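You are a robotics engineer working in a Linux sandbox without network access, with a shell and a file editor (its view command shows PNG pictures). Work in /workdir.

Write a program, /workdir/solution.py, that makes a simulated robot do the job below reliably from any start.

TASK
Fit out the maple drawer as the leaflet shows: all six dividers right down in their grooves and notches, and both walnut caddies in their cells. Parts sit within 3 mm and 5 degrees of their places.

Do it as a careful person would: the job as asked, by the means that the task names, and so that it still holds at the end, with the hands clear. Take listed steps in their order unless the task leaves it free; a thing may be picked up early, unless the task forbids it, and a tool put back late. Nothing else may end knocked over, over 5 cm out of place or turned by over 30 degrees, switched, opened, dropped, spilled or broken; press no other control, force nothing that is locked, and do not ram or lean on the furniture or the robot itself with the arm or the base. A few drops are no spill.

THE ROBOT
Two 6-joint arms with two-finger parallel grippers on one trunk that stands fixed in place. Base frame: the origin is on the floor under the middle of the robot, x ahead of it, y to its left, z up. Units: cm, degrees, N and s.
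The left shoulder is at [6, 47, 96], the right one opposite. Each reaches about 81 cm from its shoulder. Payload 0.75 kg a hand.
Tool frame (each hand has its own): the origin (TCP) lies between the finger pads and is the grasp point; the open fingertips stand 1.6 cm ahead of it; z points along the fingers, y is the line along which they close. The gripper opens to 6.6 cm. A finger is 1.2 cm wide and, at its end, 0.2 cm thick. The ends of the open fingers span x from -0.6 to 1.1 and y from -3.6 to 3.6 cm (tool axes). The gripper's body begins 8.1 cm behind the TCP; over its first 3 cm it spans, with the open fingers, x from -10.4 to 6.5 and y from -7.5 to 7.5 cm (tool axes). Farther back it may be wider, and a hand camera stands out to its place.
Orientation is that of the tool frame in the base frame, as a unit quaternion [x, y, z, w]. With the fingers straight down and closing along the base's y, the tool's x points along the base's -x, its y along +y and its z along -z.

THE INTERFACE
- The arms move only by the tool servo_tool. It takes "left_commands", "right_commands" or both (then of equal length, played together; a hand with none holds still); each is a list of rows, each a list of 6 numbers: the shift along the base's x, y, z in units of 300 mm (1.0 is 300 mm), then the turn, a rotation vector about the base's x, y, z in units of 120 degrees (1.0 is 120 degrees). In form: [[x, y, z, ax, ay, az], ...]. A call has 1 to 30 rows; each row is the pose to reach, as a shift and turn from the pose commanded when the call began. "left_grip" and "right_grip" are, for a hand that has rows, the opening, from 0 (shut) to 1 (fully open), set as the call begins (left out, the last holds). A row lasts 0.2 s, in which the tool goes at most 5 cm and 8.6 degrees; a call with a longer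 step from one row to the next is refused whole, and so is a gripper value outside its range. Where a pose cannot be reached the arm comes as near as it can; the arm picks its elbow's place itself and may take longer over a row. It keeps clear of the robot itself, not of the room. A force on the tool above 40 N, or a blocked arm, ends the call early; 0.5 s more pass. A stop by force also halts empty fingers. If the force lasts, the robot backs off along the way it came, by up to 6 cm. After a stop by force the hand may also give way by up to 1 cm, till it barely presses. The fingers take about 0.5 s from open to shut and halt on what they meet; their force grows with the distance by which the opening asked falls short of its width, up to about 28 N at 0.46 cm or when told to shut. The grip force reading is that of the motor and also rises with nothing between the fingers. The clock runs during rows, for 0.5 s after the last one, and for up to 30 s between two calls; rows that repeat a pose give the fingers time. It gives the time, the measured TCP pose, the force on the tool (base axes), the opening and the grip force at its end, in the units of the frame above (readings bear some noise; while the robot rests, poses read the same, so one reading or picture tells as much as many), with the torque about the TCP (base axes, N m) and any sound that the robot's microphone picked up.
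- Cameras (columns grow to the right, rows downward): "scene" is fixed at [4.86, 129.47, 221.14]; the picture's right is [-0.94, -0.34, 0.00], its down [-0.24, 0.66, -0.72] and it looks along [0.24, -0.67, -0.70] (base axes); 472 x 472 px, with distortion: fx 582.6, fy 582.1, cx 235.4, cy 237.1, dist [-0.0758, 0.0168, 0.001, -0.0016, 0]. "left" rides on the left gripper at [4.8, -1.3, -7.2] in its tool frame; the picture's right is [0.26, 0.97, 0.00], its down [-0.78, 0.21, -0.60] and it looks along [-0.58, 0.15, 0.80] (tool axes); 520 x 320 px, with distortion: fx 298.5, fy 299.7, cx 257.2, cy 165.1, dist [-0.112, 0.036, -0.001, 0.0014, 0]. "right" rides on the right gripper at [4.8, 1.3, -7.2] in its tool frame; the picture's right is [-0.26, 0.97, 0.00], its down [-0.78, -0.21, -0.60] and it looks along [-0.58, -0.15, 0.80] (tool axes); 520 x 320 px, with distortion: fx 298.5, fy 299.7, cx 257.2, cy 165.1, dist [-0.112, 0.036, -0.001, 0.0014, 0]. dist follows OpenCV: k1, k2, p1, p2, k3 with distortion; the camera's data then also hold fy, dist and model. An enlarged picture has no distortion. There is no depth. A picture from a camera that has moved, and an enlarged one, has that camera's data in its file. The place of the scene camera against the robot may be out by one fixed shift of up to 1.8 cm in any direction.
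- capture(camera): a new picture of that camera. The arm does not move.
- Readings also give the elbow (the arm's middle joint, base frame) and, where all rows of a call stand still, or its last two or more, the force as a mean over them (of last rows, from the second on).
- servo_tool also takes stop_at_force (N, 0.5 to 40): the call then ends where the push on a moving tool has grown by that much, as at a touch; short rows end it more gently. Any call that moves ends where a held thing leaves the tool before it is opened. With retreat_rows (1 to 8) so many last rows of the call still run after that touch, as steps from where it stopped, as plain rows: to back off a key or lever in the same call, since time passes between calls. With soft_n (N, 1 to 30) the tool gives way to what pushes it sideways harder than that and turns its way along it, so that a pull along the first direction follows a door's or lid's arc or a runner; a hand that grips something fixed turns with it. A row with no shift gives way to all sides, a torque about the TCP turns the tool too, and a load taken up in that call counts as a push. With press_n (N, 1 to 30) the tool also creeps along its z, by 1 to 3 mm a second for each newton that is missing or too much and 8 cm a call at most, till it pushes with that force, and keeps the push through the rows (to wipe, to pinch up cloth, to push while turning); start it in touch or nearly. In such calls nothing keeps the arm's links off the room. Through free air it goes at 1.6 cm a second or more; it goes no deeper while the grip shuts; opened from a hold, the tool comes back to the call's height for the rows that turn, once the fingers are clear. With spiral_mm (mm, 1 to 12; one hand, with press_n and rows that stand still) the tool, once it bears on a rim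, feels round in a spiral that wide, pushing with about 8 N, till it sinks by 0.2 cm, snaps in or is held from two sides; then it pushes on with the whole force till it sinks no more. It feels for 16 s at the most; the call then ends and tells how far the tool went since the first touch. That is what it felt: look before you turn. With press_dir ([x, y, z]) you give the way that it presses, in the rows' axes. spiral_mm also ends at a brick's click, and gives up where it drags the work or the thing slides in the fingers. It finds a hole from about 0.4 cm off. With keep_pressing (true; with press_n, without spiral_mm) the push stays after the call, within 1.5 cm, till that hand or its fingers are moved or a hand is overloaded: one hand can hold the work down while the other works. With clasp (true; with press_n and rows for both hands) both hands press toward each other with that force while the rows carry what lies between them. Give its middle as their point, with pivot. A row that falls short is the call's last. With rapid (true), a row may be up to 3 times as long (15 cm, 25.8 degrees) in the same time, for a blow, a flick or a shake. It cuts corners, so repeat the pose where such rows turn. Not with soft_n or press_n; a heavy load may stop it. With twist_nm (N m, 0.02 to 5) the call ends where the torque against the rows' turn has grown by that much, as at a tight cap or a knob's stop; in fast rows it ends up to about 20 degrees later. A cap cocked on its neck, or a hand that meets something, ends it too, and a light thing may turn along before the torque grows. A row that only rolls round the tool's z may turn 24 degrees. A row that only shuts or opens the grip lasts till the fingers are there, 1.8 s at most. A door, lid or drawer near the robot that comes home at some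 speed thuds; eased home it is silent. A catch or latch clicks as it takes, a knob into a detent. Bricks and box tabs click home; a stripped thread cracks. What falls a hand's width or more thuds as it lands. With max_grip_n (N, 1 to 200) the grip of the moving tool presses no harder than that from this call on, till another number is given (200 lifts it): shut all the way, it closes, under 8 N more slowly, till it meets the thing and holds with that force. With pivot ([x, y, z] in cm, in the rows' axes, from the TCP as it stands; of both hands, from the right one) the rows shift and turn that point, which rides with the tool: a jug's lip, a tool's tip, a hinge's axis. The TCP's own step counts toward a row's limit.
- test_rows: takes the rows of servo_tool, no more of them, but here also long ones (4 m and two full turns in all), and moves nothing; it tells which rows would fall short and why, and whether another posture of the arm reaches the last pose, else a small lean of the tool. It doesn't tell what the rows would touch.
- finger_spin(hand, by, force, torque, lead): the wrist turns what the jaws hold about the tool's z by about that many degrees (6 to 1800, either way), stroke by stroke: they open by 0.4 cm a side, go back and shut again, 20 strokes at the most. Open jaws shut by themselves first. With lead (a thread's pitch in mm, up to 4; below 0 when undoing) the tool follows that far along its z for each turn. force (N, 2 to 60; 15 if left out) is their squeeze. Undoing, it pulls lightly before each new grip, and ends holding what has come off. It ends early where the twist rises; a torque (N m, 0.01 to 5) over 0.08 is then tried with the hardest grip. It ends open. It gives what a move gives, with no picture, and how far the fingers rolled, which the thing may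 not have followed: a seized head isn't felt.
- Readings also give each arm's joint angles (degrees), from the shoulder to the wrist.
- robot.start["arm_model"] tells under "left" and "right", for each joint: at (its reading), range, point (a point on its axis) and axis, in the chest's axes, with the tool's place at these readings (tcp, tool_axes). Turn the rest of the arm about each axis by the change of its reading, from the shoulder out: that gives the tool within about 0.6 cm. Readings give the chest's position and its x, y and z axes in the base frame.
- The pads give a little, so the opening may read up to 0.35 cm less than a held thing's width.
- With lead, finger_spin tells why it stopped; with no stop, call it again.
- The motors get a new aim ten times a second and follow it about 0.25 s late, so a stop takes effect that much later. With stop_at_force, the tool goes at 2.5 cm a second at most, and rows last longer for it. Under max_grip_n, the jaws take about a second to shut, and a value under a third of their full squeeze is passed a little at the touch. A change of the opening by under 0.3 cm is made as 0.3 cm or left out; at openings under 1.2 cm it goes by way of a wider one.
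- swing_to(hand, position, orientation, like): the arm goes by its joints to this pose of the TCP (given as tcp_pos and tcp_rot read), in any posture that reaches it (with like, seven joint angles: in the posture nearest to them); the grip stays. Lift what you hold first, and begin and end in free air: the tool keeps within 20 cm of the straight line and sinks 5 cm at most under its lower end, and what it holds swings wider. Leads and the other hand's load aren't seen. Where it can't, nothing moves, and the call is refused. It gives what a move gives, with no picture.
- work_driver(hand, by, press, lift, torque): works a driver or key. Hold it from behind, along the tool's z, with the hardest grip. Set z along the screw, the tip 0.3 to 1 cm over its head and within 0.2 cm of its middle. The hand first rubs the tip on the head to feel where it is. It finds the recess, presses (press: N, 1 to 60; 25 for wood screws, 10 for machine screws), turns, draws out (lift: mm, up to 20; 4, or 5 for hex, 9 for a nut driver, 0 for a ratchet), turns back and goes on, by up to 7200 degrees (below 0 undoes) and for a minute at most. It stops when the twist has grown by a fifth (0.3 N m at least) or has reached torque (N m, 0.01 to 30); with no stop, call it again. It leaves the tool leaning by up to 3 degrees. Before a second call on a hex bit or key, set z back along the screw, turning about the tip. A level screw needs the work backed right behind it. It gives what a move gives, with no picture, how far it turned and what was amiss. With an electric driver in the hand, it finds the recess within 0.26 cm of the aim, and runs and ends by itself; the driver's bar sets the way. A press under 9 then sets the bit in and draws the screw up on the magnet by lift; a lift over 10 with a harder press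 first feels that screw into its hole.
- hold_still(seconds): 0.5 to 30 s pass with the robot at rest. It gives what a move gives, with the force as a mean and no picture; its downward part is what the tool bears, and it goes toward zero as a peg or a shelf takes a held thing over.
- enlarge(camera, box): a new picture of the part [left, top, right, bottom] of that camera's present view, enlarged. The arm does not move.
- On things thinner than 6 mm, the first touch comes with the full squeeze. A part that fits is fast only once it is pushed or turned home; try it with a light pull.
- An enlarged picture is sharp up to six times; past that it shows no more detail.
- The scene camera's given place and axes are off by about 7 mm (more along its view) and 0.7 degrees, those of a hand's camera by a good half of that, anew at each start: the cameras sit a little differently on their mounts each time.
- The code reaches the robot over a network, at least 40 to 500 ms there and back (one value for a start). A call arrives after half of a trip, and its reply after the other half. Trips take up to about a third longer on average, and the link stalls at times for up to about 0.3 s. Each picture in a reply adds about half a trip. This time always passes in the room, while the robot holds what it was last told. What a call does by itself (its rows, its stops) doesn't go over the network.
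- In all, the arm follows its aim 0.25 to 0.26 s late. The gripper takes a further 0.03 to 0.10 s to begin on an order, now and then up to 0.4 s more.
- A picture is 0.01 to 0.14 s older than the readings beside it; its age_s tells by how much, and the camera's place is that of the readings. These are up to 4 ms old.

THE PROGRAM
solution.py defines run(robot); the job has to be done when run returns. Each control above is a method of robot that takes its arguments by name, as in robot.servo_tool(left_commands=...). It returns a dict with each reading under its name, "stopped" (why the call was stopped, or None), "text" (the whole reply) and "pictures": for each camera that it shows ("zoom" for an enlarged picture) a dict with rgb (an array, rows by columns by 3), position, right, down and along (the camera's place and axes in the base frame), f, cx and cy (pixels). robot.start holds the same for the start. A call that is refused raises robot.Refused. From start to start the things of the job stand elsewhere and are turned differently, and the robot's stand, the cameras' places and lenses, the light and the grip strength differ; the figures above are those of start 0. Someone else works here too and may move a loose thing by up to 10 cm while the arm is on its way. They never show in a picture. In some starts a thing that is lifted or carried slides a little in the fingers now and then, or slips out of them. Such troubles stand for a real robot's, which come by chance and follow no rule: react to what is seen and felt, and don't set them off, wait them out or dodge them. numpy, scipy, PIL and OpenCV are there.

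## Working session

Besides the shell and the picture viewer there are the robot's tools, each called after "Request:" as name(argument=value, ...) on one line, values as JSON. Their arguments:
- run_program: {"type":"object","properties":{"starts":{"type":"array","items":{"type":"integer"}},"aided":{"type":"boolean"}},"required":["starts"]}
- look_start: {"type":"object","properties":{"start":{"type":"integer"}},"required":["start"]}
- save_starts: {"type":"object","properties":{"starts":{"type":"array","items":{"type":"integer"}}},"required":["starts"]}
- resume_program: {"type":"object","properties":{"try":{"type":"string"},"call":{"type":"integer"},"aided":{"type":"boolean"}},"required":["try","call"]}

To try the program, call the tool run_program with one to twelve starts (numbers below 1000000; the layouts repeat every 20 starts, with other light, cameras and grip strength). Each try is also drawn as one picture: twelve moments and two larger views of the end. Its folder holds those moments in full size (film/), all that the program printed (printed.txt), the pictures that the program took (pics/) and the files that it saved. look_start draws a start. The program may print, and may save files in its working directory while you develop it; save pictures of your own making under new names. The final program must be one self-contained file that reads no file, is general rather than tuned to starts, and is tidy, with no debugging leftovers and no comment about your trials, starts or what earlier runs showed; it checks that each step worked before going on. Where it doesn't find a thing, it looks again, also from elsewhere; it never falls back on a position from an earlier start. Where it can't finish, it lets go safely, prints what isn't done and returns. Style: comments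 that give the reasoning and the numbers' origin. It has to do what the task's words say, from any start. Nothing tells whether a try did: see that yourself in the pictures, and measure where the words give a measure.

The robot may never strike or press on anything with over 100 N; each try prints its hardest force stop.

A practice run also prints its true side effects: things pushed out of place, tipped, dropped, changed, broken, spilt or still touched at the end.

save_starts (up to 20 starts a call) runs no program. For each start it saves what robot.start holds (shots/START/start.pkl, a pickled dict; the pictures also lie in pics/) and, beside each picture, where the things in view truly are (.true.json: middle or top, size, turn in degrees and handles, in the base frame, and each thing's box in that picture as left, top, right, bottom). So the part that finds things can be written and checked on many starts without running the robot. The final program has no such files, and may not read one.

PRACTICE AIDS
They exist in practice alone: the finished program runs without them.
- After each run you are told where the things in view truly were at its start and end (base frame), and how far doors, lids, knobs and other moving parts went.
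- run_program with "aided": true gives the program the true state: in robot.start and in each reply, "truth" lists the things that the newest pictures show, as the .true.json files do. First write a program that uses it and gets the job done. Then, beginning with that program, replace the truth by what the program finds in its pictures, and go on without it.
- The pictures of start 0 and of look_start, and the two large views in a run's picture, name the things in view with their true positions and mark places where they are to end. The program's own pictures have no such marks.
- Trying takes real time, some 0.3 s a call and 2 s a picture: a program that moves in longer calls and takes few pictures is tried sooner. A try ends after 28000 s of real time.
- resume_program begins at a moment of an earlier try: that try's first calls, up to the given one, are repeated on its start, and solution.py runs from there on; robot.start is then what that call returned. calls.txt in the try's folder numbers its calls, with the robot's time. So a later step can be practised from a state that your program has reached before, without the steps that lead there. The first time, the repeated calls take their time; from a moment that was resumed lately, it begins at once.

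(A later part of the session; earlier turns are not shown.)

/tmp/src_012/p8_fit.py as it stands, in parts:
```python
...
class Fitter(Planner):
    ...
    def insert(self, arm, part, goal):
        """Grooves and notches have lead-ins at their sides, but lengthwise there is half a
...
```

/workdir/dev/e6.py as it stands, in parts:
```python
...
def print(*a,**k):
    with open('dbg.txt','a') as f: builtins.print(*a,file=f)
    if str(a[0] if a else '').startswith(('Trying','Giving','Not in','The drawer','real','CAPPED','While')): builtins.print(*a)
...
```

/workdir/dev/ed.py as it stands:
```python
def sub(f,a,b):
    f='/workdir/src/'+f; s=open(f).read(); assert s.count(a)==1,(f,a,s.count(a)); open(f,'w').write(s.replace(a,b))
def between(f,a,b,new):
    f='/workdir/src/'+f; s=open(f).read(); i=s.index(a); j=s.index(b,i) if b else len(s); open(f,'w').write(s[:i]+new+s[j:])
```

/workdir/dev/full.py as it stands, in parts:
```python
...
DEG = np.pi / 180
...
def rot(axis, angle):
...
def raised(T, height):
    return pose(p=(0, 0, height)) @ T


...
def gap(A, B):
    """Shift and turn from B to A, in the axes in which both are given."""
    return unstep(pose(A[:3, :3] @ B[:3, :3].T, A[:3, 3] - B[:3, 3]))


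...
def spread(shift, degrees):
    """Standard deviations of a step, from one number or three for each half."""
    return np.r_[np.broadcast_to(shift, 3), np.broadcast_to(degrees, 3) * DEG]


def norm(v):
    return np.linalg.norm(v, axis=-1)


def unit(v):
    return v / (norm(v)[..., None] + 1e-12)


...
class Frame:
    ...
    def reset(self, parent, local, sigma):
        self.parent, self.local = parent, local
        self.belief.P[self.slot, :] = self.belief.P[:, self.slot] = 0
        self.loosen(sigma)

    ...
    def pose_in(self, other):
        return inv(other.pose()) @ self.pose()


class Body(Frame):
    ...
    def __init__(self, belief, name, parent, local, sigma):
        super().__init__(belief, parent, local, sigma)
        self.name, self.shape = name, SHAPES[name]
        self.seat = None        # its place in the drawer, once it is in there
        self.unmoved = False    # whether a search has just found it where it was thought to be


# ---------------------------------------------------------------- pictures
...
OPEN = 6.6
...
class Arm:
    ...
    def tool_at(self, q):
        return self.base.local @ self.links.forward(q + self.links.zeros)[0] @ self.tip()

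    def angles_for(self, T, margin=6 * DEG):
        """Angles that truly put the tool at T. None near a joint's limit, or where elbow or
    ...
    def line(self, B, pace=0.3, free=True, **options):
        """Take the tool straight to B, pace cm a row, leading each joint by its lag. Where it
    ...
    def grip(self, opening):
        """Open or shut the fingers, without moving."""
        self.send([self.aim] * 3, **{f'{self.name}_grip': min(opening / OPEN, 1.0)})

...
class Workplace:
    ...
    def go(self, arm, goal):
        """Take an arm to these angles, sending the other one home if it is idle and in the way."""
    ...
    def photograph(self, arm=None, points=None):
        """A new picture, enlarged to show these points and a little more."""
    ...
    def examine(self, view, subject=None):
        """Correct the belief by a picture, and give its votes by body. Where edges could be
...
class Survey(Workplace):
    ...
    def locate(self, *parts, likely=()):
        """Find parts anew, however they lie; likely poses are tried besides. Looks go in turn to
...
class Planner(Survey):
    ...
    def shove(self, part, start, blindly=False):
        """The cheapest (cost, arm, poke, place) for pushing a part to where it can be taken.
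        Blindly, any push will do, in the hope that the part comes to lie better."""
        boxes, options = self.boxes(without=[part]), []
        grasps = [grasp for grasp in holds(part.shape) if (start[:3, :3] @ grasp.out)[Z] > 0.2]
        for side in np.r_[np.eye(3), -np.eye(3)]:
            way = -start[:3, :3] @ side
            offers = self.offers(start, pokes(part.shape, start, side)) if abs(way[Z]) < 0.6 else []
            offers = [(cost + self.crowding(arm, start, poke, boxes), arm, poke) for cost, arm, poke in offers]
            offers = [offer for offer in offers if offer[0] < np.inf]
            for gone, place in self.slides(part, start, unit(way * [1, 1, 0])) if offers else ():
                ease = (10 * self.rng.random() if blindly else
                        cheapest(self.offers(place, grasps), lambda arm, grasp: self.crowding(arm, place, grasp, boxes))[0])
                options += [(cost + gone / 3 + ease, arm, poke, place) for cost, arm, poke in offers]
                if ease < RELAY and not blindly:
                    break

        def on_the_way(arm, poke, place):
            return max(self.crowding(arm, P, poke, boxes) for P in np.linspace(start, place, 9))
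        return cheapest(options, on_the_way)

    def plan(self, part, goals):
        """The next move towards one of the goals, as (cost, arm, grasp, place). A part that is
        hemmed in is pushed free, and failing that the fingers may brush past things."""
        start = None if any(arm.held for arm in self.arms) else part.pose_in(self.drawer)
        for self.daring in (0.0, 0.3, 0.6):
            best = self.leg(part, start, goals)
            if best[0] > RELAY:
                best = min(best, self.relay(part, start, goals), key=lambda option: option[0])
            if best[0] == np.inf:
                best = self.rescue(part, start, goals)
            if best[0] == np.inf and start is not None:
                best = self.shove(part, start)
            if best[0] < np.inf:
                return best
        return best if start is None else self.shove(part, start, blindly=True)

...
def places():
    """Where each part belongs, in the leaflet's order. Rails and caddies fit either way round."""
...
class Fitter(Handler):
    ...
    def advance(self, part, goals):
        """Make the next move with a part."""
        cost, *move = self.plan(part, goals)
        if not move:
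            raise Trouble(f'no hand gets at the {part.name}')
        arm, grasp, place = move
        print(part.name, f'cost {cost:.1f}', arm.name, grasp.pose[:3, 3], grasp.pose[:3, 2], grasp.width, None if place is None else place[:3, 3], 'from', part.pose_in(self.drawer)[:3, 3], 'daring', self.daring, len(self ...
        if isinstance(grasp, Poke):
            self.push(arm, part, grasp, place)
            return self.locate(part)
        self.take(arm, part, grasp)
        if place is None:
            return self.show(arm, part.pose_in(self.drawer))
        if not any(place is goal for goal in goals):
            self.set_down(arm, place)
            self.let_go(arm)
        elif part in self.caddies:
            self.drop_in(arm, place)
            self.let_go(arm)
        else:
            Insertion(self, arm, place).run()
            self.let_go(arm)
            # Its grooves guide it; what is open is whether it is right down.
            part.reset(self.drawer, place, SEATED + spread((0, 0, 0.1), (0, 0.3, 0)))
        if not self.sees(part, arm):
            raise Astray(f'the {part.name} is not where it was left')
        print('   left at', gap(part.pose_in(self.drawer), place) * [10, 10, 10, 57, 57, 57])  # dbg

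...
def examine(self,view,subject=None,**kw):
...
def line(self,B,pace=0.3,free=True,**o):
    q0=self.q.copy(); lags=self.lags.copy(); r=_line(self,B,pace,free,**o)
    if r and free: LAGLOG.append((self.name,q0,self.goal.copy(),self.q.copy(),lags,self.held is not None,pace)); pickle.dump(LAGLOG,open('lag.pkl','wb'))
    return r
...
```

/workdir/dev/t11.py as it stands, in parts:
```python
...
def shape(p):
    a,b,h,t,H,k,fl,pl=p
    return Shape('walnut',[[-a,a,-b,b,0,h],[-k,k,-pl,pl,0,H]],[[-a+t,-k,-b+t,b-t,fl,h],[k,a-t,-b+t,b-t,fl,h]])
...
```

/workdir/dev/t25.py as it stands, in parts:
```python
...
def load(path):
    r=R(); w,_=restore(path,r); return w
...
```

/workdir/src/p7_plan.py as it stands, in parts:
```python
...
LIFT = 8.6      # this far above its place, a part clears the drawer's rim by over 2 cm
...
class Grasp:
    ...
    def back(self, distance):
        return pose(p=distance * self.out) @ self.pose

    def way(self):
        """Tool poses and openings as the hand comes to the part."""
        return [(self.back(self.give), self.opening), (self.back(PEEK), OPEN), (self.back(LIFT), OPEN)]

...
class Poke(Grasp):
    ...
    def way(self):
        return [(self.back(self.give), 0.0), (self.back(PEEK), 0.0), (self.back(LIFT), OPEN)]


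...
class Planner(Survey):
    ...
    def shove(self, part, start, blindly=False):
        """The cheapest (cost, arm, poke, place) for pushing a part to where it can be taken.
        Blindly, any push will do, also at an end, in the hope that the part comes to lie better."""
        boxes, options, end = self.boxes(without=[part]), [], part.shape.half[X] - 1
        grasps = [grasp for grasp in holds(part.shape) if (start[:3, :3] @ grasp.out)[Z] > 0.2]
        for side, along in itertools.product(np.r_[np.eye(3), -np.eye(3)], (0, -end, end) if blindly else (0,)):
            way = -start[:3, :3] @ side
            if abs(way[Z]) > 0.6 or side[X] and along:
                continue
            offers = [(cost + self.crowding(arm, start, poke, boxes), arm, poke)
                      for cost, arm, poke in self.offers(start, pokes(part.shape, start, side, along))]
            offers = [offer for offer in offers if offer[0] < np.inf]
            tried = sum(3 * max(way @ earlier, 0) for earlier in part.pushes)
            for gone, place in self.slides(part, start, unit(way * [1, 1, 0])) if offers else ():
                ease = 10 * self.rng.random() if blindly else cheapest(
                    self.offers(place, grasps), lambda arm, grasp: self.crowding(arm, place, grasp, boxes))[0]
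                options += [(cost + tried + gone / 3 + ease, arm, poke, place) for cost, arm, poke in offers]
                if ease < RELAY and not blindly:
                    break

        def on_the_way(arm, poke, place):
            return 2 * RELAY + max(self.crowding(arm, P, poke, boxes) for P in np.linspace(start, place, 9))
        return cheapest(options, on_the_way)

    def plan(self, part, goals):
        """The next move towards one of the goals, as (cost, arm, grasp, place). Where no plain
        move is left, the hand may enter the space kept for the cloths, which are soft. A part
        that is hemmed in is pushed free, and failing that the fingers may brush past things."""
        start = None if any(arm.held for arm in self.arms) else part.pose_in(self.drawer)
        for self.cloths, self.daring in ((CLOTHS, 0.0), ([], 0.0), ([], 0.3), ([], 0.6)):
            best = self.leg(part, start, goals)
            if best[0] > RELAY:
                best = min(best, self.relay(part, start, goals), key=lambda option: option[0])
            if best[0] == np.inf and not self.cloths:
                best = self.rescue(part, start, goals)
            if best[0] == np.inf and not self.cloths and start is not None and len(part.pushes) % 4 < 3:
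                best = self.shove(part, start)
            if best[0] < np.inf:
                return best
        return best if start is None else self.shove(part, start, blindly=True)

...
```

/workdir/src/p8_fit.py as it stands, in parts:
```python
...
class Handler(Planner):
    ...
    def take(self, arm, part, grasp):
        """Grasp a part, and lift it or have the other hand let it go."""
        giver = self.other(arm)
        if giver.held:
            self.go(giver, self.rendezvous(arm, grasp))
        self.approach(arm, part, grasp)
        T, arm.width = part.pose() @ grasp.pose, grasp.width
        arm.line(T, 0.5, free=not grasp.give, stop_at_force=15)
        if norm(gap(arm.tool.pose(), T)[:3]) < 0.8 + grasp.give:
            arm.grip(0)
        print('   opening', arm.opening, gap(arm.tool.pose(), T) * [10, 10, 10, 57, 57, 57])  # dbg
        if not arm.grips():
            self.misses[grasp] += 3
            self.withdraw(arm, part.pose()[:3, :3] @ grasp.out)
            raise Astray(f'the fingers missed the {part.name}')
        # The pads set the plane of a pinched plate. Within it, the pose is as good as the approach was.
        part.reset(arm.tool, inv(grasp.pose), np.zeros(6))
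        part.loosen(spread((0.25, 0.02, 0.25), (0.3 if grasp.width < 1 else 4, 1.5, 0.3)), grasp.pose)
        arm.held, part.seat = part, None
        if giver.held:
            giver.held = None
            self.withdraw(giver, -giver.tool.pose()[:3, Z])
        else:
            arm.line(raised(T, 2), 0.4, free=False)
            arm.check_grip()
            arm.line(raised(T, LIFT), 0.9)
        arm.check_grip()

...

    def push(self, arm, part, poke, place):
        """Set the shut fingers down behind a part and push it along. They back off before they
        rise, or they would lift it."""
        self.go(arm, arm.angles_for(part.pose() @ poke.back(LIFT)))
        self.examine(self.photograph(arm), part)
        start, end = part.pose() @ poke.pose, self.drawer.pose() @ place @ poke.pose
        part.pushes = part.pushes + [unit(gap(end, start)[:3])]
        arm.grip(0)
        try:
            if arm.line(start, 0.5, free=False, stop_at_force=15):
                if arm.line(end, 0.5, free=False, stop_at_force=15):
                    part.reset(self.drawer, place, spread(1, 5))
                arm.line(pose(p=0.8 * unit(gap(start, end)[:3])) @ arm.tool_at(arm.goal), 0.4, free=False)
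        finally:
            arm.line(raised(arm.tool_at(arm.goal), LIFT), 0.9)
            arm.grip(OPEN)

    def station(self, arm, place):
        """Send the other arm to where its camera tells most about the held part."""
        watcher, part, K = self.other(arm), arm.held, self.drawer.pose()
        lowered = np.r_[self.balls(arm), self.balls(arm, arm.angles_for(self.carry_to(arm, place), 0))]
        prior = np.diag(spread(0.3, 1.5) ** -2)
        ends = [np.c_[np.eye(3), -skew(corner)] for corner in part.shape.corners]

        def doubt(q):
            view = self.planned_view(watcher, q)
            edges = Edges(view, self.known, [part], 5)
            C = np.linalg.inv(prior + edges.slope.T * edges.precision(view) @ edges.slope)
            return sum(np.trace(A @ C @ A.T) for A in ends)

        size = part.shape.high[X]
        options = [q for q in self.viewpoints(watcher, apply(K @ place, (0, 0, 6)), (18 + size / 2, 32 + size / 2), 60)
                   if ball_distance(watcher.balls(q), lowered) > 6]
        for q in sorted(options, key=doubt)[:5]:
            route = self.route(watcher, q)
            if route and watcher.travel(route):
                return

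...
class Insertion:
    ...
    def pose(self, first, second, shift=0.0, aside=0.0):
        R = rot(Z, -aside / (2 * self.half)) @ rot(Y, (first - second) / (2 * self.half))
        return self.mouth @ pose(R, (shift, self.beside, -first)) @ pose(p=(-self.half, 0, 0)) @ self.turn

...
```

```bash
cd /workdir/dev; cat > /tmp/e5.py <<'EOF'
import sys; sys.path.insert(0,'/workdir/dev')
from ed import *
sub('p8_fit.py','''        part.pushes = part.pushes + [unit(gap(end, start)[:3])]
''','')
sub('p7_plan.py',"            if abs(way[Z]) > 0.6 or side[X] and along:\n","            if abs(way[Z]) > 0.6 or (side[X] and along) or sum(way @ stuck > 0.7 for stuck in part.stuck) > 1:\n")
sub('p7_plan.py',"            tried = sum(3 * max(way @ earlier, 0) for earlier in part.pushes)\n","")
sub('p7_plan.py',"cost + tried + gone / 3","cost + gone / 3")
sub('p7_plan.py'," and start is not None and len(part.pushes) % 4 < 3:"," and start is not None:")
sub('p2_filter.py','''        self.unmoved = False    # whether a search has just found it where it was thought to be
''','''        self.unmoved = False    # whether a search has just found it where it was thought to be
        self.stuck = []         # the ways in which pushes have failed to move it, as it lies now
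''')
sub('p8_fit.py',"        arm.held, part.seat = part, None\n","        arm.held, part.seat, part.stuck = part, None, []\n")
between('p8_fit.py',"    def push(self, arm, part, poke, place):","    def station(",'''    def push(self, arm, part, poke, place):
        """Set the shut fingers down behind a part, push it along, and see where it has got to.
        The fingers back off before they rise, or they would lift it."""
        self.go(arm, arm.angles_for(part.pose() @ poke.back(LIFT)))
        self.examine(self.photograph(arm), part)
        before, start, end = part.pose_in(self.drawer), part.pose() @ poke.pose, self.drawer.pose() @ place @ poke.pose
        arm.grip(0)
        try:
            if arm.line(start, 0.5, free=False, stop_at_force=15):
                if arm.line(end, 0.5, free=False, stop_at_force=15):
                    part.reset(self.drawer, place, spread(1, 5))
                arm.line(pose(p=0.8 * unit(gap(start, end)[:3])) @ arm.tool_at(arm.goal), 0.4, free=False)
        finally:
            arm.line(raised(arm.tool_at(arm.goal), LIFT), 0.9)
            arm.grip(OPEN)
        self.locate(part)
        gone = norm(gap(part.pose_in(self.drawer), before)[:3])
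        part.stuck = [] if gone > 1 else part.stuck + [unit(gap(place, before)[:3])]

''')
sub('p9_job.py','''            self.push(arm, part, grasp, place)
            return self.locate(part)
''','''            return self.push(arm, part, grasp, place)
''')
EOF
python3 /tmp/e5.py; cd ..; dev/build.sh rec.py e6.py; cd dev; cat > t40.py <<'EOF'
from t25 import *
import full
def up(w):
    for b in w.parts: b.stuck=[]
    return w
def show(w,part,goals):
    t=time.time(); c,*m=w.plan(part,goals)
    print(part.pose_in(w.drawer)[:3,3],'cost %.1f'%c,*( [m[0].name,type(m[1]).__name__,m[1].pose[:3,3],m[1].width,None if m[2] is None else m[2][:3,3]] if m else []),'cloths',bool(w.cloths),'daring',w.daring,'%.0fs'%(time.time()-t),flush=True)
w=up(load('../runs/024_start52/state_6.pkl'))
for c in w.caddies: show(w,c,places()[6])
c=min(w.caddies,key=lambda c:c.local[0,3]); c.reset(w.drawer,pose(rot(Z,29*DEG),(-6.9,50.1,-1.2)),spread(.1,1)); show(w,c,places()[6])
w=up(load('../runs/024_start117/state_2.pkl')); p=w.parts[2]
for x,st in ((2.5,0),(9.7,0),(9.7,2)):
    p.reset(w.drawer,pose(p=(x,-16.87,0.6)),spread(.1,1)); p.stuck=[np.array([1.,0,0])]*st; show(w,p,places()[2])
EOF
python3 t40.py
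```

```text
[ 6.75 40.49 -0.03] cost 9.5 left Grasp [-1.13  0.    4.46] 0.8 [-4.1  5.1  5.6] cloths True daring 0.0 7s
[-4.59 45.07 -0.25] cost 9.5 left Grasp [1.13 0.   4.46] 0.8 [-4.1  5.1  5.6] cloths False daring 0.0 15s
[-6.9 50.1 -1.2] cost 9.4 left Grasp [1.13 0.   4.46] 0.8 [-4.1  5.1  5.6] cloths False daring 0.0 15s
[  2.5  -16.87   0.6 ] cost 23.5 right Poke [-14.65  -0.12   3.91] 0.0 [ 11.5  -16.87   0.6 ] cloths False daring 0.6 81s
[  9.7  -16.87   0.6 ] cost 21.3 right Poke [-14.65  -0.97   3.6 ] 0.0 [ 12.7  -16.87   0.6 ] cloths False daring 0.6 57s
[  9.7  -16.87   0.6 ] cost inf cloths False daring 0.6 60s
```

```bash
cd /workdir; grep -v '^  look\|^   colour\|^@' runs/024_start120/dbg.txt | grep -A60 'checkpoint 6' | cut -c1-190; echo; grep -v '^  look\|^   colour\|^@' runs/024_start58/dbg.txt | grep -B8 -A12 'does not go down' | cut -c1-190
```

```text
checkpoint 6 at call 477
caddy cost 2.2 left [0.   2.17 0.07] [ 0.   -0.26  0.97] 5.6 None from [10.72 36.91  4.64] daring 0.0 477
   opening 5.47 [ 0.34 -0.39  0.44 -0.05  0.01  0.17]
   flips [33.  7. 50.  5.]
Trying again: the caddy is held another way round.
   flips [ 55.  -4.  32. -55.]
caddy cost 18.0 right [ 0.    0.45 -0.1 ] [0. 0. 1.] 5.6 None from [10.54 36.92  8.49] daring 0.0 497
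   rendezvous 6.243989541311973 2247 [52.95 -2.58 92.76]
   opening 5.44 [ 0.4   0.42 -1.04 -0.1   0.27 -0.04]
   flips [ 75. -35.  14.   7.]
caddy cost 9.3 left [-0.39  0.    4.77] [ 0.42  0.   -0.91] 0.8 [-4.1  5.1  5.6] from [ 2.24 -0.41 18.73] daring 0.0 519
   rendezvous 6.75298833908315 2664 [ 47.21 -13.89  96.02]
   opening 0.68 [ 0.12  1.04  0.78  0.   -0.08  0.03]
While practising: drop of caddy at 0.18 call 533
Trying again: the caddy has left the fingers.
   edges 56 3 of 3 [ 48.76 -14.2   83.1 ] xyz [-2.87  7.54 64.09] [-91. -34. -59.  50. -41. -12. -43.  55. -30.  -9. -31.  56. -37. -11. -41.  55. -39. -13. -41.  54.  56.  54.  52. -23.]
   truth [49.5, -13.6, 84.0] -24.0 7 [80.7, 87.3] rec 9 drawer [51.06 -2.11 74.67]
caddy cost 1.7 right [0.35 0.   4.8 ] [ 0.5   0.   -0.87] 0.8 [  9.35 -10.35   0.6 ] from [ -2.02 -12.48   6.11] daring 0.0 546
   opening 0.68 [-1.02  0.78 -0.12 -0.18  0.04  0.29]
   left at [-1.77 -0.37 -0.33 -0.11  0.08 -0.47]
checkpoint 7 at call 601
caddy cost 5.3 left [0.33 0.   4.37] [-0.57  0.   -0.82] 0.8 [ 9.35 10.35  0.6 ] from [-4.81 39.68  0.  ] daring 0.0 601
   opening 0.68 [ 0.86 -0.91  2.35  0.08 -0.12 -0.37]
   left at [-1.06 -0.56  9.07 -2.49 -0.81  0.54]
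caddy cost 3.6 left [-0.31  0.    4.86] [-0.64  0.   -0.77] 0.8 [ 9.35 10.35  0.6 ] from [ 9.24 10.29  1.51] daring 0.0 673
Trying again: the caddy is not where it was.
   edges 61 3 of 3 [60.84  8.17 77.66] xyz [  0.88  -0.01 178.97] [ 61.  52.  61.  53. -56.  -3. -34.  53. -56.  -7. -49.  54. -55.  -9. -46.  54. -56.  -7. -49.  61.  60.  53.  53.  52.]
   truth [60.9, 8.9, 78.6] -89.0 0 [75.8, 81.4] rec 10 drawer [51.09 -2.05 74.76]
   review two-notch divider 3.0 [-0.32  0.58  0.33 -0.05 -0.26  0.01]
   review four-notch divider 3.0 [-0.1  -0.56  0.15 -0.02  0.24  0.03]
   review cross divider 3.0 [-0.06 -0.39  0.25  0.07  0.08  0.12]
   review cross divider 3.0 [ 0.16 -0.01  0.37 -0.41  0.    0.02]
   review short divider 3.0 [-0.19 -0.29  0.24 -0.09  0.05  0.1 ]
   review short divider 2.0 [-0.12 -0.38  0.26 -0.17  0.02 -0.  ]
   review caddy 2.0 [-1.99 -0.13 -0.07  0.12  0.15 -0.35]
   review caddy 3.0 [ 1.76  1.69 -0.62 -0.08 -0.3   1.04]
The drawer is fitted out.
real 2858 cpu 265 calls 692

cross divider cost 0.5 right [-0.36  0.    4.1 ] [ 0.26  0.   -0.97] 0.6 [ 0.  -5.1  0.6] from [ -0.03 -28.07  -0.03] daring 0.0 265
   opening 0.5 [ 0.76  0.68  0.22  0.24 -0.21 -0.02]
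   flips [115.  43.  51.  62.]
   left at [ 0.05  0.16  0.21 -0.31  0.02  0.03]
checkpoint 4 at call 319
short divider cost 10.8 right [0.39 0.   3.9 ] [-0.26  0.   -0.97] 0.6 [-8.2  0.   0.6] from [ -0.03 -33.57  -0.02] daring 0.0 319
   opening 0.5 [ 0.61  0.98  0.82  0.16 -0.36 -0.08]
   flips [59. 49. 24. 36.]
Trying again: the short divider does not go down.
   edges 38 3 of 3 [44.15 -0.9  77.95] xyz [ -0.23  -0.38 -49.78] [  38.  -64.   16.   -7.   24.   16. -147. -150. -148. -146.   -5.   -8.   -7.   -5.   18.   21.  -16.    9.   38.   22.   2
   truth [43.4, -1.2, 78.3] -50.0 0 [75.8, 80.8] rec 5 drawer [52.25 -1.18 74.78]
short divider cost 0.8 left [0.39 0.   4.1 ] [ 0.26  0.   -0.97] 0.6 [-7.6 10.2  0.6] from [-8.1   0.25  0.67] daring 0.0 459
   opening 0.5 [ 0.74  0.23  1.16  0.32  0.02 -0.1 ]
   flips [87. 38. 33. 46.]
   left at [ 0.56 -0.3   0.16 -0.18  0.38  0.01]
checkpoint 5 at call 505
short divider cost 1.7 right [0.4 0.  4. ] [ 0.  0. -1.] 0.6 [ -7.6 -10.2   0.6] from [ -0.05 -39.1   -0.03] daring 0.0 505
   opening 0.48 [ 1.69 -0.39  2.52  0.1  -0.4  -0.18]
While practising: drop of short divider at 0.6 call 514
Trying again: the short divider has left the fingers.
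   edges 42 2 of 3 [ 50.19 -23.29  77.35] xyz [-1.75 -0.19 -0.22] [-55. -29.  42.  21.   5.  23.  42.  21.  12.  22.  42.  20.   6.  17.  29.  20.   4.  14.  42.  42.  42.  42.  23.]
```

```bash
cd /workdir; head -80 runs/024_start120/dbg.txt | grep -A40 leaflet | cut -c1-230 | head -36; echo; grep -B150 'does not go down' runs/024_start58/dbg.txt | grep '^@\|look' | cut -c1-200 | sed -n '1,36p'
```

```text
leaflet [32.91  7.04 -1.2   0.    0.   -8.9 ] 2.8092219933449534
  look 18 call 54 left f273 blur 1 two:0.74/68 fou:0.73/42 0.1s
  look 19 call 56 left f273 blur 1 dra:0.54/195 two:0.72/88 fou:0.75/94 cro:0.82/26 cro:0.86/24 sho:0.83/16 sho:0.84/20 0.1s
  look 20 call 57 scene f1263 blur 1 dra:0.56/148 two:0.72/90 fou:0.74/183 0.2s
   colour 253 [46.77 38.03 77.12] [  0.38  -5.62 -32.5 ]
   colour 261 [46.73 38.07 77.19] [ -0.32  -4.87 -32.67]
   colour 257 [46.82 38.06 77.07] [  0.52  -5.74 -32.72]
   colour 254 [46.69 37.99 77.07] [ -0.33  -4.25 -32.89]
   edges 65 2 of 3 [46.69 38.16 77.44] xyz [ -0.2   -0.23 -32.34] [-83.  65. -44. -25. -49.  65. -46. -26. -49.  65. -44. -27. -49.  65. -45. -32. -50.  65.  65.  65.  65. -35.]
   truth [46.6, 38.0, 78.0] 57.0 0 [75.2, 80.8] rec 1 drawer [51.7  -1.35 75.1 ]
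   colour 255 [46.78 38.   77.01] [ -0.73  -7.13 -32.27]
   colour 253 [46.85 37.98 77.13] [  0.35 -10.7  -32.04]
   colour 261 [46.81 38.05 77.09] [  1.4   -6.21 -32.61]
   colour 259 [46.75 38.02 77.06] [ -0.62  -4.43 -32.31]
   edges 65 2 of 3 [46.69 38.16 77.43] xyz [ -0.2   -0.24 -32.33] [-83.  64. -45. -25. -49.  64. -45. -27. -48.  65. -46. -27. -49.  65. -46. -28. -49.  65.  65.  65.  65. -35.]
   truth [46.6, 38.0, 78.0] 57.0 0 [75.2, 80.8] rec 2 drawer [51.7  -1.35 75.1 ]
  look 21 call 59 left f273 blur 1 dra:0.68/143 two:0.84/111 fou:0.73/130 0.1s
   colour 340 [46.76 38.03 77.2 ] [ -1.43  -4.45 -31.69]
   colour 341 [46.74 37.98 77.24] [ -1.47  -4.57 -31.92]
   colour 340 [46.82 38.02 77.26] [  0.48  -5.56 -32.8 ]
   colour 341 [46.81 37.97 77.24] [ -2.03  -6.65 -31.89]
   edges 106 3 of 4 [46.71 38.17 77.44] xyz [  0.01  -0.05 -32.39] [-126.  103.  -33.  -12.  -35.  102.  -34.  -12.  -38.  103.  -35.  -13.  -34.  103.  -35.  -12.  -35.  106.  103.  105.  106.  -19.]
   truth [46.6, 38.0, 78.0] 57.0 0 [75.2, 80.8] rec 3 drawer [51.69 -1.34 75.11]
   colour 247 [62.87 35.27 77.41] [-10.67 -21.67   6.73]
   colour 257 [62.9  35.3  77.39] [-13.08 -23.58   5.47]
   colour 245 [63.01 35.44 77.28] [-17.78 -24.85   6.96]
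   colour 247 [63.05 35.47 77.34] [-20.13 -25.9    8.35]
   edges -4 4 of 4 [62.05 35.54 77.18] xyz [-179.82   -0.64 -175.  ] [-142.  -38.  -40.  -28.  -45.  -44.  -47.  -33.  -46.  -46.  -63.   -4. -118.  -59.  -81. -244. -116.  -30.  -28.  -27.  -44.  -45.]
   truth [62.0, 35.3, 78.0] -86.0 0 [75.2, 80.8] rec 4 drawer [51.69 -1.34 75.11]
kit [51.68 -1.37 75.1   0.    0.    0.  ]
checkpoint 0 at call 59
two-notch divider cost 12.1 left [-9.44  0.    4.26] [ 0.64  0.   -0.77] 0.6 [6.1 0.  0.6] from [-0.03 28.   -0.01] daring 0.0 59
  look 22 call 61 left f273 blur 1 dra:0.67/83 two:0.84/88 fou:0.75/68 cad:0.83/171 cad:0.80/53 0.1s
  look 23 call 63 left f273 blur 1 dra:0.62/18 two:0.76/96 fou:0.70/89 cad:0.77/110 cad:0.81/52 0.2s
   opening 0.48 [ 2.26 -1.48  1.23 -0.24  0.   -0.17]
While practising: drop of two-notch divider at 0.92 call 68

  look 123 call 290 left f412 blur 0 dra:0.73/49 cro:0.84/42 cro:0.76/221 sho:0.82/38 sho:0.83/25 two:0.78/34 fou:0.68/62 0.5s
  look 124 call 290 scene f2127 blur 0 dra:0.77/227 cro:0.79/32 cro:0.83/124 sho:0.77/31 sho!:0.62/7 two:0.81/34 fou:0.76/74 0.2s
  look 125 call 290 right f273 blur 1 dra:0.63/107 cro:0.81/59 cro:0.67/70 two:0.84/96 fou:0.82/28 0.2s
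@   -5.5-16.5 -1.7  0.0 | s -0.8 y -0.5 -1.6 d -5.5-17.1 -> s -0.7 y -0.4 -1.4 d -5.3-17.0 lean 15.0 [-0.31  4.06] [51.4, -6.5, 85.2] 0.0 3 [82.1, 88.2]
  look 126 call 294 left f429 blur 0 dra:0.75/64 cro:0.83/44 cro:0.74/223 sho:0.87/43 sho:0.80/26 two:0.74/26 fou:0.72/62 0.5s
  look 127 call 294 scene f2127 blur 0 dra:0.76/234 cro:0.81/33 cro:0.81/121 sho:0.79/26 sho!:0.83/3 two:0.80/36 fou:0.76/77 0.2s
  look 128 call 294 right f273 blur 1 dra:0.62/91 cro:0.82/62 cro:0.69/72 two:0.83/65 fou:0.78/37 0.2s
@    5.5 -5.5 -1.7  0.0 | s -1.3 y  2.2  2.4 d  4.4 -5.4 -> s -1.3 y  1.9  3.0 d  4.7 -5.3 lean 15.0 [-0.31  4.11] [51.5, -6.8, 84.1] -1.0 2 [81.2, 87.1]
@    5.5 -5.5  0.9  0.0 | s -0.0 y  1.9  3.1 d  6.2 -4.3 ->  lean 15.0 [-0.31  4.11] 
@    5.5 -5.5  1.1 -1.0 | s  0.0 y  1.0  0.1 d  6.5 -3.8 ->  lean 15.0 [-0.31  4.11] 
  look 129 call 300 left f432 blur 0 dra:0.76/121 cro:0.84/42 cro:0.75/212 sho:0.87/39 sho:0.83/23 two:0.64/22 fou:0.71/55 0.5s
  look 130 call 300 scene f2145 blur 0 dra:0.77/271 cro:0.79/33 cro:0.83/114 sho:0.80/18 sho!:0.51/1 two:0.81/40 fou:0.79/66 0.2s
  look 131 call 300 right f273 blur 1 dra:0.63/79 cro:0.82/59 cro:0.62/70 two:0.84/51 fou:0.75/46 0.2s
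@    6.0  7.0  1.1 -1.0 | s -0.2 y  0.6 -0.7 d  5.9  6.8 -> s -0.0 y  0.5 -0.8 d  5.9  6.3 lean 14.9 [-0.32  4.05] [51.5, -6.5, 83.5] 0.0 0 [80.9, 86.0]
  look 132 call 304 left f446 blur 0 dra:0.75/124 cro:0.84/46 cro:0.75/199 sho:0.86/43 sho:0.83/25 two:0.67/28 fou:0.75/65 0.5s
  look 133 call 304 scene f2145 blur 0 dra:0.76/283 cro:0.80/32 cro:0.83/99 sho:0.83/14 two:0.82/45 fou:0.77/79 0.2s
  look 134 call 304 right f273 blur 1 dra:0.59/68 cro:0.81/45 cro:0.67/73 two:0.78/50 fou:0.73/65 0.2s
@   17.0 17.0  0.7  0.0 | s  0.7 y  1.4  0.3 d 15.2 15.2 -> s  0.6 y  1.3 -0.2 d 15.8 15.3 lean 14.8 [-0.32  4.06] [51.4, -6.6, 82.5] 0.0 1 [80.0, 85.0]
  look 135 call 308 left f495 blur 0 dra:0.78/156 cro:0.81/50 cro:0.75/143 sho:0.85/56 sho:0.76/30 two:0.79/45 fou:0.71/58 0.5s
  look 136 call 308 scene f2161 blur 0 dra:0.76/287 cro:0.82/32 cro:0.84/69 sho!:0.71/5 two:0.82/52 fou:0.74/97 0.2s
  look 137 call 308 right f273 blur 1 dra:0.63/31 cro:0.78/26 cro:0.73/60 two:0.78/21 fou:0.72/113 0.2s
@   43.0 43.0  0.0  0.0 | s -0.5 y -0.0 -0.9 d 40.5 41.1 -> s -0.3 y  0.0 -0.8 d 40.5 40.9 lean 14.7 [-0.3   4.03] [51.5, -6.5, 80.0] 0.0 0 [77.4, 82.5]
  look 138 call 312 left f528 blur 0 dra:0.79/185 cro:0.85/53 cro:0.80/110 sho:0.85/51 sho:0.75/31 two:0.82/62 fou:0.78/51 0.5s
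  look 139 call 312 scene f2197 blur 0 dra:0.76/281 cro:0.82/32 cro:0.82/53 two:0.81/53 fou:0.76/94 0.2s
  look 140 call 312 right f273 blur 1 dra:0.71/24 cro:0.79/21 cro:0.80/55 two:0.70/23 fou:0.75/172 0.2s
@   59.5 59.5  0.0  0.0 | s -0.1 y  0.1 -0.8 d 57.4 57.2 -> s -0.6 y  0.1 -0.7 d 58.0 57.2 lean 14.6 [-0.31  4.05] [51.5, -6.5, 78.3] 0.0 0 [75.8, 80.8]
  look 141 call 319 left f528 blur 0 dra:0.74/264 cro:0.83/52 cro:0.80/146 sho:0.87/47 sho:0.77/30 two:0.82/63 fou:0.76/88 0.3s
  look 142 call 319 right f273 blur 1 dra:0.64/186 cro:0.82/39 cro:0.76/92 two:0.83/100 fou:0.82/31 0.2s
  look 143 call 319 scene f2197 blur 0 dra:0.74/327 cro:0.81/32 cro:0.82/74 sho!:0.82/8 two:0.85/52 fou:0.83/118 0.2s
  look 144 call 321 right f273 blur 1 dra!:0.57/2 sho:0.77/98 sho:0.81/82 0.1s
  look 145 call 323 right f273 blur 1 sho:0.78/109 sho:0.80/93 0.1s
  look 146 call 337 left f544 blur 2 dra:0.80/225 cro:0.82/80 cro:0.83/61 sho:0.73/117 two:0.83/146 fou:0.83/199 0.7s
  look 147 call 337 scene f2918 blur 0 dra:0.78/271 cro:0.83/125 cro:0.83/128 sho:0.73/83 two:0.84/46 fou:0.84/118 0.3s
  look 148 call 337 right f273 blur 1 dra:0.79/81 cro:0.83/123 cro!:0.76/10 sho:0.66/79 two:0.85/40 fou:0.79/65 0.2s
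  look 149 call 342 left f838 blur 1 dra:0.75/156 cro:0.85/109 cro:0.82/52 sho:0.58/41 two:0.81/59 fou:0.81/119 1.0s
  look 150 call 342 right f273 blur 1 dra:0.81/96 cro:0.82/66 cro:0.66/13 sho!:0.28/57 two!:0.84/1 fou:0.81/63 0.4s
```

```bash
cd /workdir; grep -B150 'does not go down' runs/024_start58/dbg.txt | grep '^@@\|look' | cut -c1-200 | sed -n '30,62p'; python3 - <<'EOF'
import re,glob,numpy as np
rows=[]
for f in sorted(glob.glob('/workdir/runs/02[034]_*/dbg.txt')):
    L=[l for l in open(f)]
    for i,l in enumerate(L):
        if l.startswith('   edges') and i+1<len(L) and 'truth [' in L[i+1]:
            m=re.match(r'   edges (\S+) (\d) of (\d) \[(.*?)\] xyz \[(.*?)\]',l); t=re.match(r'   truth \[(.*?)\] (\S+) (\S+)',L[i+1])
            p=np.array(m[4].split(),float); e=np.array(m[5].split(),float); tp=np.array(t[1].split(','),float)
            if int(m[2])>=3: rows.append((float(m[1]),int(m[2]),int(m[3]),np.linalg.norm(p-tp),e,t[2],t[3],f[14:26],L[i+1].split('rec')[1].split()[0]))
rows.sort(key=lambda r:r[0]); print(len(rows))
for r in rows[:14]: print(*r)
print([r for r in rows if r[3]>2.6])
EOF
```

```text
  look 152 call 345 left f838 blur 1 dra:0.75/154 cro:0.85/108 cro:0.83/55 sho:0.62/41 two:0.80/58 fou:0.81/121 0.8s
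  look 153 call 345 right f273 blur 1 dra:0.80/101 cro:0.82/70 cro:0.65/15 sho:0.62/63 two!:0.84/1 fou:0.80/63 0.2s
  look 154 call 345 scene f2916 blur 0 dra:0.76/336 cro:0.81/127 cro:0.79/48 sho!:0.31/36 two:0.80/23 fou:0.82/120 0.5s
@@ h   8.0 miss [ 1.8 -0.9 -0.8] lean -14.6 [0.33 4.12] [43.4, -1.5, 78.5] -50.0 1 [75.9, 81.0]
  look 155 call 349 left f845 blur 1 dra:0.76/153 cro:0.86/107 cro:0.81/58 sho:0.59/38 two:0.81/59 fou:0.81/116 0.5s
  look 156 call 349 right f273 blur 1 dra:0.79/101 cro:0.80/76 cro:0.76/15 sho:0.55/59 two!:0.84/1 fou:0.81/60 0.1s
  look 157 call 349 scene f2918 blur 0 dra:0.76/337 cro:0.80/130 cro:0.80/49 sho!:0.36/34 two:0.77/26 fou:0.83/117 0.4s
@@ h  -1.0 miss [3.9 0.6 7.3] lean -16.3 [0.37 4.01] [43.5, -1.4, 78.3] -50.0 0 [75.8, 80.8]
  look 158 call 353 left f831 blur 1 dra:0.72/157 cro:0.85/107 cro:0.85/52 sho:0.65/40 two:0.81/64 fou:0.82/119 0.5s
  look 159 call 353 right f273 blur 1 dra:0.80/89 cro:0.83/69 cro:0.67/14 sho:0.71/66 fou:0.80/56 0.2s
  look 160 call 353 scene f2885 blur 0 dra:0.76/336 cro:0.82/126 cro:0.76/49 sho!:0.34/35 two:0.79/26 fou:0.82/121 0.5s
@@ h   8.0 miss [-2.1  0.3 -1. ] lean -15.7 [0.41 4.13] [43.0, -1.5, 78.5] -50.0 1 [75.9, 81.1]
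  look 161 call 357 left f838 blur 1 dra:0.74/154 cro:0.85/108 cro:0.84/52 sho:0.63/38 two:0.81/49 fou:0.82/118 0.4s
  look 162 call 357 right f273 blur 1 dra:0.80/91 cro:0.83/80 cro:0.76/12 sho:0.65/63 fou:0.81/54 0.1s
  look 163 call 357 scene f2918 blur 0 dra:0.76/332 cro:0.82/130 cro:0.80/47 sho:0.52/32 two:0.79/21 fou:0.82/119 0.2s
@@ h  -1.0 miss [0.3 2.4 6.2] lean -16.9 [0.38 4.09] [43.2, -1.2, 78.3] -50.0 0 [75.8, 80.8]
  look 164 call 361 left f830 blur 1 dra:0.72/158 cro:0.85/107 cro:0.83/49 sho:0.63/33 two:0.81/55 fou:0.82/116 0.5s
  look 165 call 361 right f273 blur 1 dra:0.79/93 cro:0.82/62 cro:0.72/14 sho:0.71/66 fou:0.82/53 0.2s
  look 166 call 361 scene f2885 blur 0 dra:0.77/334 cro:0.82/127 cro:0.78/50 sho!:0.42/36 two:0.82/26 fou:0.82/123 0.5s
@@ h   8.0 miss [-1.7 -1.2 -1.8] lean -15.2 [0.34 4.15] [43.1, -1.7, 78.4] -50.0 1 [75.9, 81.0]
  look 167 call 365 left f845 blur 1 dra:0.73/153 cro:0.86/106 cro:0.81/55 sho:0.61/36 two:0.79/49 fou:0.81/116 0.4s
  look 168 call 365 right f273 blur 1 dra:0.78/99 cro:0.82/76 cro:0.84/14 sho:0.67/65 fou:0.82/57 0.1s
  look 169 call 365 scene f2888 blur 0 dra:0.77/336 cro:0.82/129 cro:0.78/51 sho:0.53/34 two:0.81/30 fou:0.82/118 0.2s
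@@ h  -1.0 miss [1.9 1.7 5.4] lean -15.0 [0.3  4.19] [43.4, -1.3, 78.3] -50.0 0 [75.8, 80.8]
  look 170 call 369 left f845 blur 1 dra:0.72/156 cro:0.86/107 cro:0.85/52 sho:0.62/38 two:0.82/42 fou:0.80/117 0.6s
  look 171 call 369 right f273 blur 1 dra:0.77/98 cro:0.81/71 cro:0.66/14 sho:0.68/69 two!:0.41/2 fou:0.81/57 0.2s
  look 172 call 369 scene f2888 blur 0 dra:0.76/332 cro:0.82/130 cro:0.78/50 sho:0.54/35 two:0.82/29 fou:0.82/119 0.3s
@@ h  -1.0 miss [0.4 1.2 5.5] lean -14.6 [0.38 4.19] [43.3, -1.5, 78.3] -50.0 1 [75.8, 80.8]
  look 173 call 373 left f838 blur 1 dra:0.73/156 cro:0.86/108 cro:0.84/52 sho:0.65/35 two:0.83/39 fou:0.81/118 0.5s
  look 174 call 373 right f273 blur 1 dra:0.79/96 cro:0.82/69 cro:0.66/14 sho:0.69/68 two!:0.40/1 fou:0.82/57 0.1s
  look 175 call 373 scene f2888 blur 0 dra:0.77/332 cro:0.83/128 cro:0.78/51 sho!:0.46/36 two:0.82/27 fou:0.82/122 0.4s
@@ h  -1.0 miss [1.1 0.4 5.6] lean -14.3 [0.28 4.18] [43.3, -1.5, 78.3] -50.0 1 [75.8, 80.8]
  look 176 call 377 left f845 blur 1 dra:0.72/158 cro:0.86/106 cro:0.85/50 sho:0.63/34 two:0.81/37 fou:0.82/117 0.5s
286
-142.0 3 5 1.8114634967340622 [ -5.24 -66.35   2.4 ] -93.0 21 020_start67/ 12
-53.0 3 6 1.8255410156991816 [ -3.75 -63.16   4.12] -92.0 22 020_start67/ 9
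-10.0 4 4 12.054492938319711 [-141.3     1.3  -178.19] 3.0 37 020_start58/ 165
-4.0 4 4 0.8558621384311783 [-179.82   -0.64 -175.  ] -86.0 0 024_start120 4
5.0 3 6 12.252779276555989 [-140.66    0.46 -178.73] 3.0 37 020_start58/ 163
11.0 3 3 0.3535533905932722 [43.27 88.49 47.22] -86.0 0 023_start80/ 1
17.0 3 4 0.764068059795726 [90.21 13.29 89.6 ] 90.0 90 024_start120 7
26.0 3 3 0.4282522621072751 [-72.04 -27.59  54.09] 54.0 74 020_start46/ 20
28.0 3 3 0.48918299234540014 [-72.32 -27.88  54.31] 54.0 74 020_start46/ 19
30.0 3 3 1.1513904637437316 [-13.5   -0.1   -0.84] -1.0 13 023_start86/ 9
38.0 3 4 1.0249878048054992 [-71.84 -27.34  54.07] 54.0 74 020_start46/ 9
38.0 3 3 0.8803408430829482 [ -0.23  -0.38 -49.78] -50.0 0 024_start58/ 5
39.0 3 3 1.0051865498503232 [-72.04 -27.67  54.59] 54.0 74 020_start46/ 6
39.0 3 3 0.630634601017105 [-0.25 -0.08  0.23] 0.0 0 023_start96/ 5
[(-10.0, 4, 4, np.float64(12.054492938319711), array([-141.3 ,    1.3 , -178.19]), '3.0', '37', '020_start58/', '165'), (5.0, 3, 6, np.float64(12.252779276555989), array([-140.66,    0.46, -178.73]), '3.0', '37', '020_start58/', '163'), (47.0, 3, 3, np.float64(2.704477768442551), array([ 8.  ,  0.08, -2.74]), '0.0', '0', '020_start40/', '6'), (60.0, 4, 5, np.float64(2.7607788756073934), array([-13.33,  -0.37,   2.22]), '2.0', '14', '023_start86/', '14'), (89.0, 3, 3, np.float64(4.07348744934853), array([-0.89,  0.6 ,  0.24]), '-86.0', '0', '020_start40/', '7'), (113.0, 3, 3, np.float64(3.0296699490208514), array([-0.22,  0.07, -2.32]), '0.0', '0', '020_start40/', '5'), (114.0, 3, 3, np.float64(3.236680398185771), array([ -0.19,  -0.18, -98.5 ]), '175.0', '0', '020_start40/', '8')]
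```

```bash
cd /workdir; cat dev/mont.py; ls runs/024_start58 | grep -v '^v[0-9]\|^rec' ; python3 - <<'EOF'
import cv2,numpy as np
ims=[cv2.imread(f'/workdir/runs/024_start58/v{n}.jpg') for n in (145,146,147,148,149,150)]
ims=[cv2.resize(i,None,fx=min(700/i.shape[1],480/i.shape[0]),fy=min(700/i.shape[1],480/i.shape[0]),interpolation=cv2.INTER_AREA) for i in ims]
M=np.zeros((480*3,1400,3),np.uint8)
for k,i in enumerate(ims): M[k//2*480:k//2*480+i.shape[0],k%2*700:k%2*700+i.shape[1]]=i
cv2.imwrite('/tmp/m58.png',M)
EOF
```

```text
import sys,numpy as np
from PIL import Image, ImageDraw
def montage(ims,cols,out,labels=None):
    ims=[Image.fromarray(i) if isinstance(i,np.ndarray) else i for i in ims]
    w=max(i.width for i in ims); h=max(i.height for i in ims)
    W=Image.new('RGB',(w*cols,h*((len(ims)+cols-1)//cols)))
    d=ImageDraw.Draw(W)
    for k,i in enumerate(ims):
        W.paste(i,((k%cols)*w,(k//cols)*h))
        d.text(((k%cols)*w+3,(k//cols)*h+3),str(labels[k] if labels else k),fill=(255,255,0))
    W.save(out)
if __name__=='__main__':
    montage([Image.open(f) for f in sys.argv[3:]],int(sys.argv[1]),sys.argv[2],[f.split('/')[-1] for f in sys.argv[3:]])
calls.txt
dbg.txt
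film
film.png
lag.pkl
pics
printed.txt
solution.py
state_0.pkl
state_1.pkl
state_2.pkl
state_3.pkl
state_4.pkl
state_5.pkl
state_6.pkl
state_7.pkl
```

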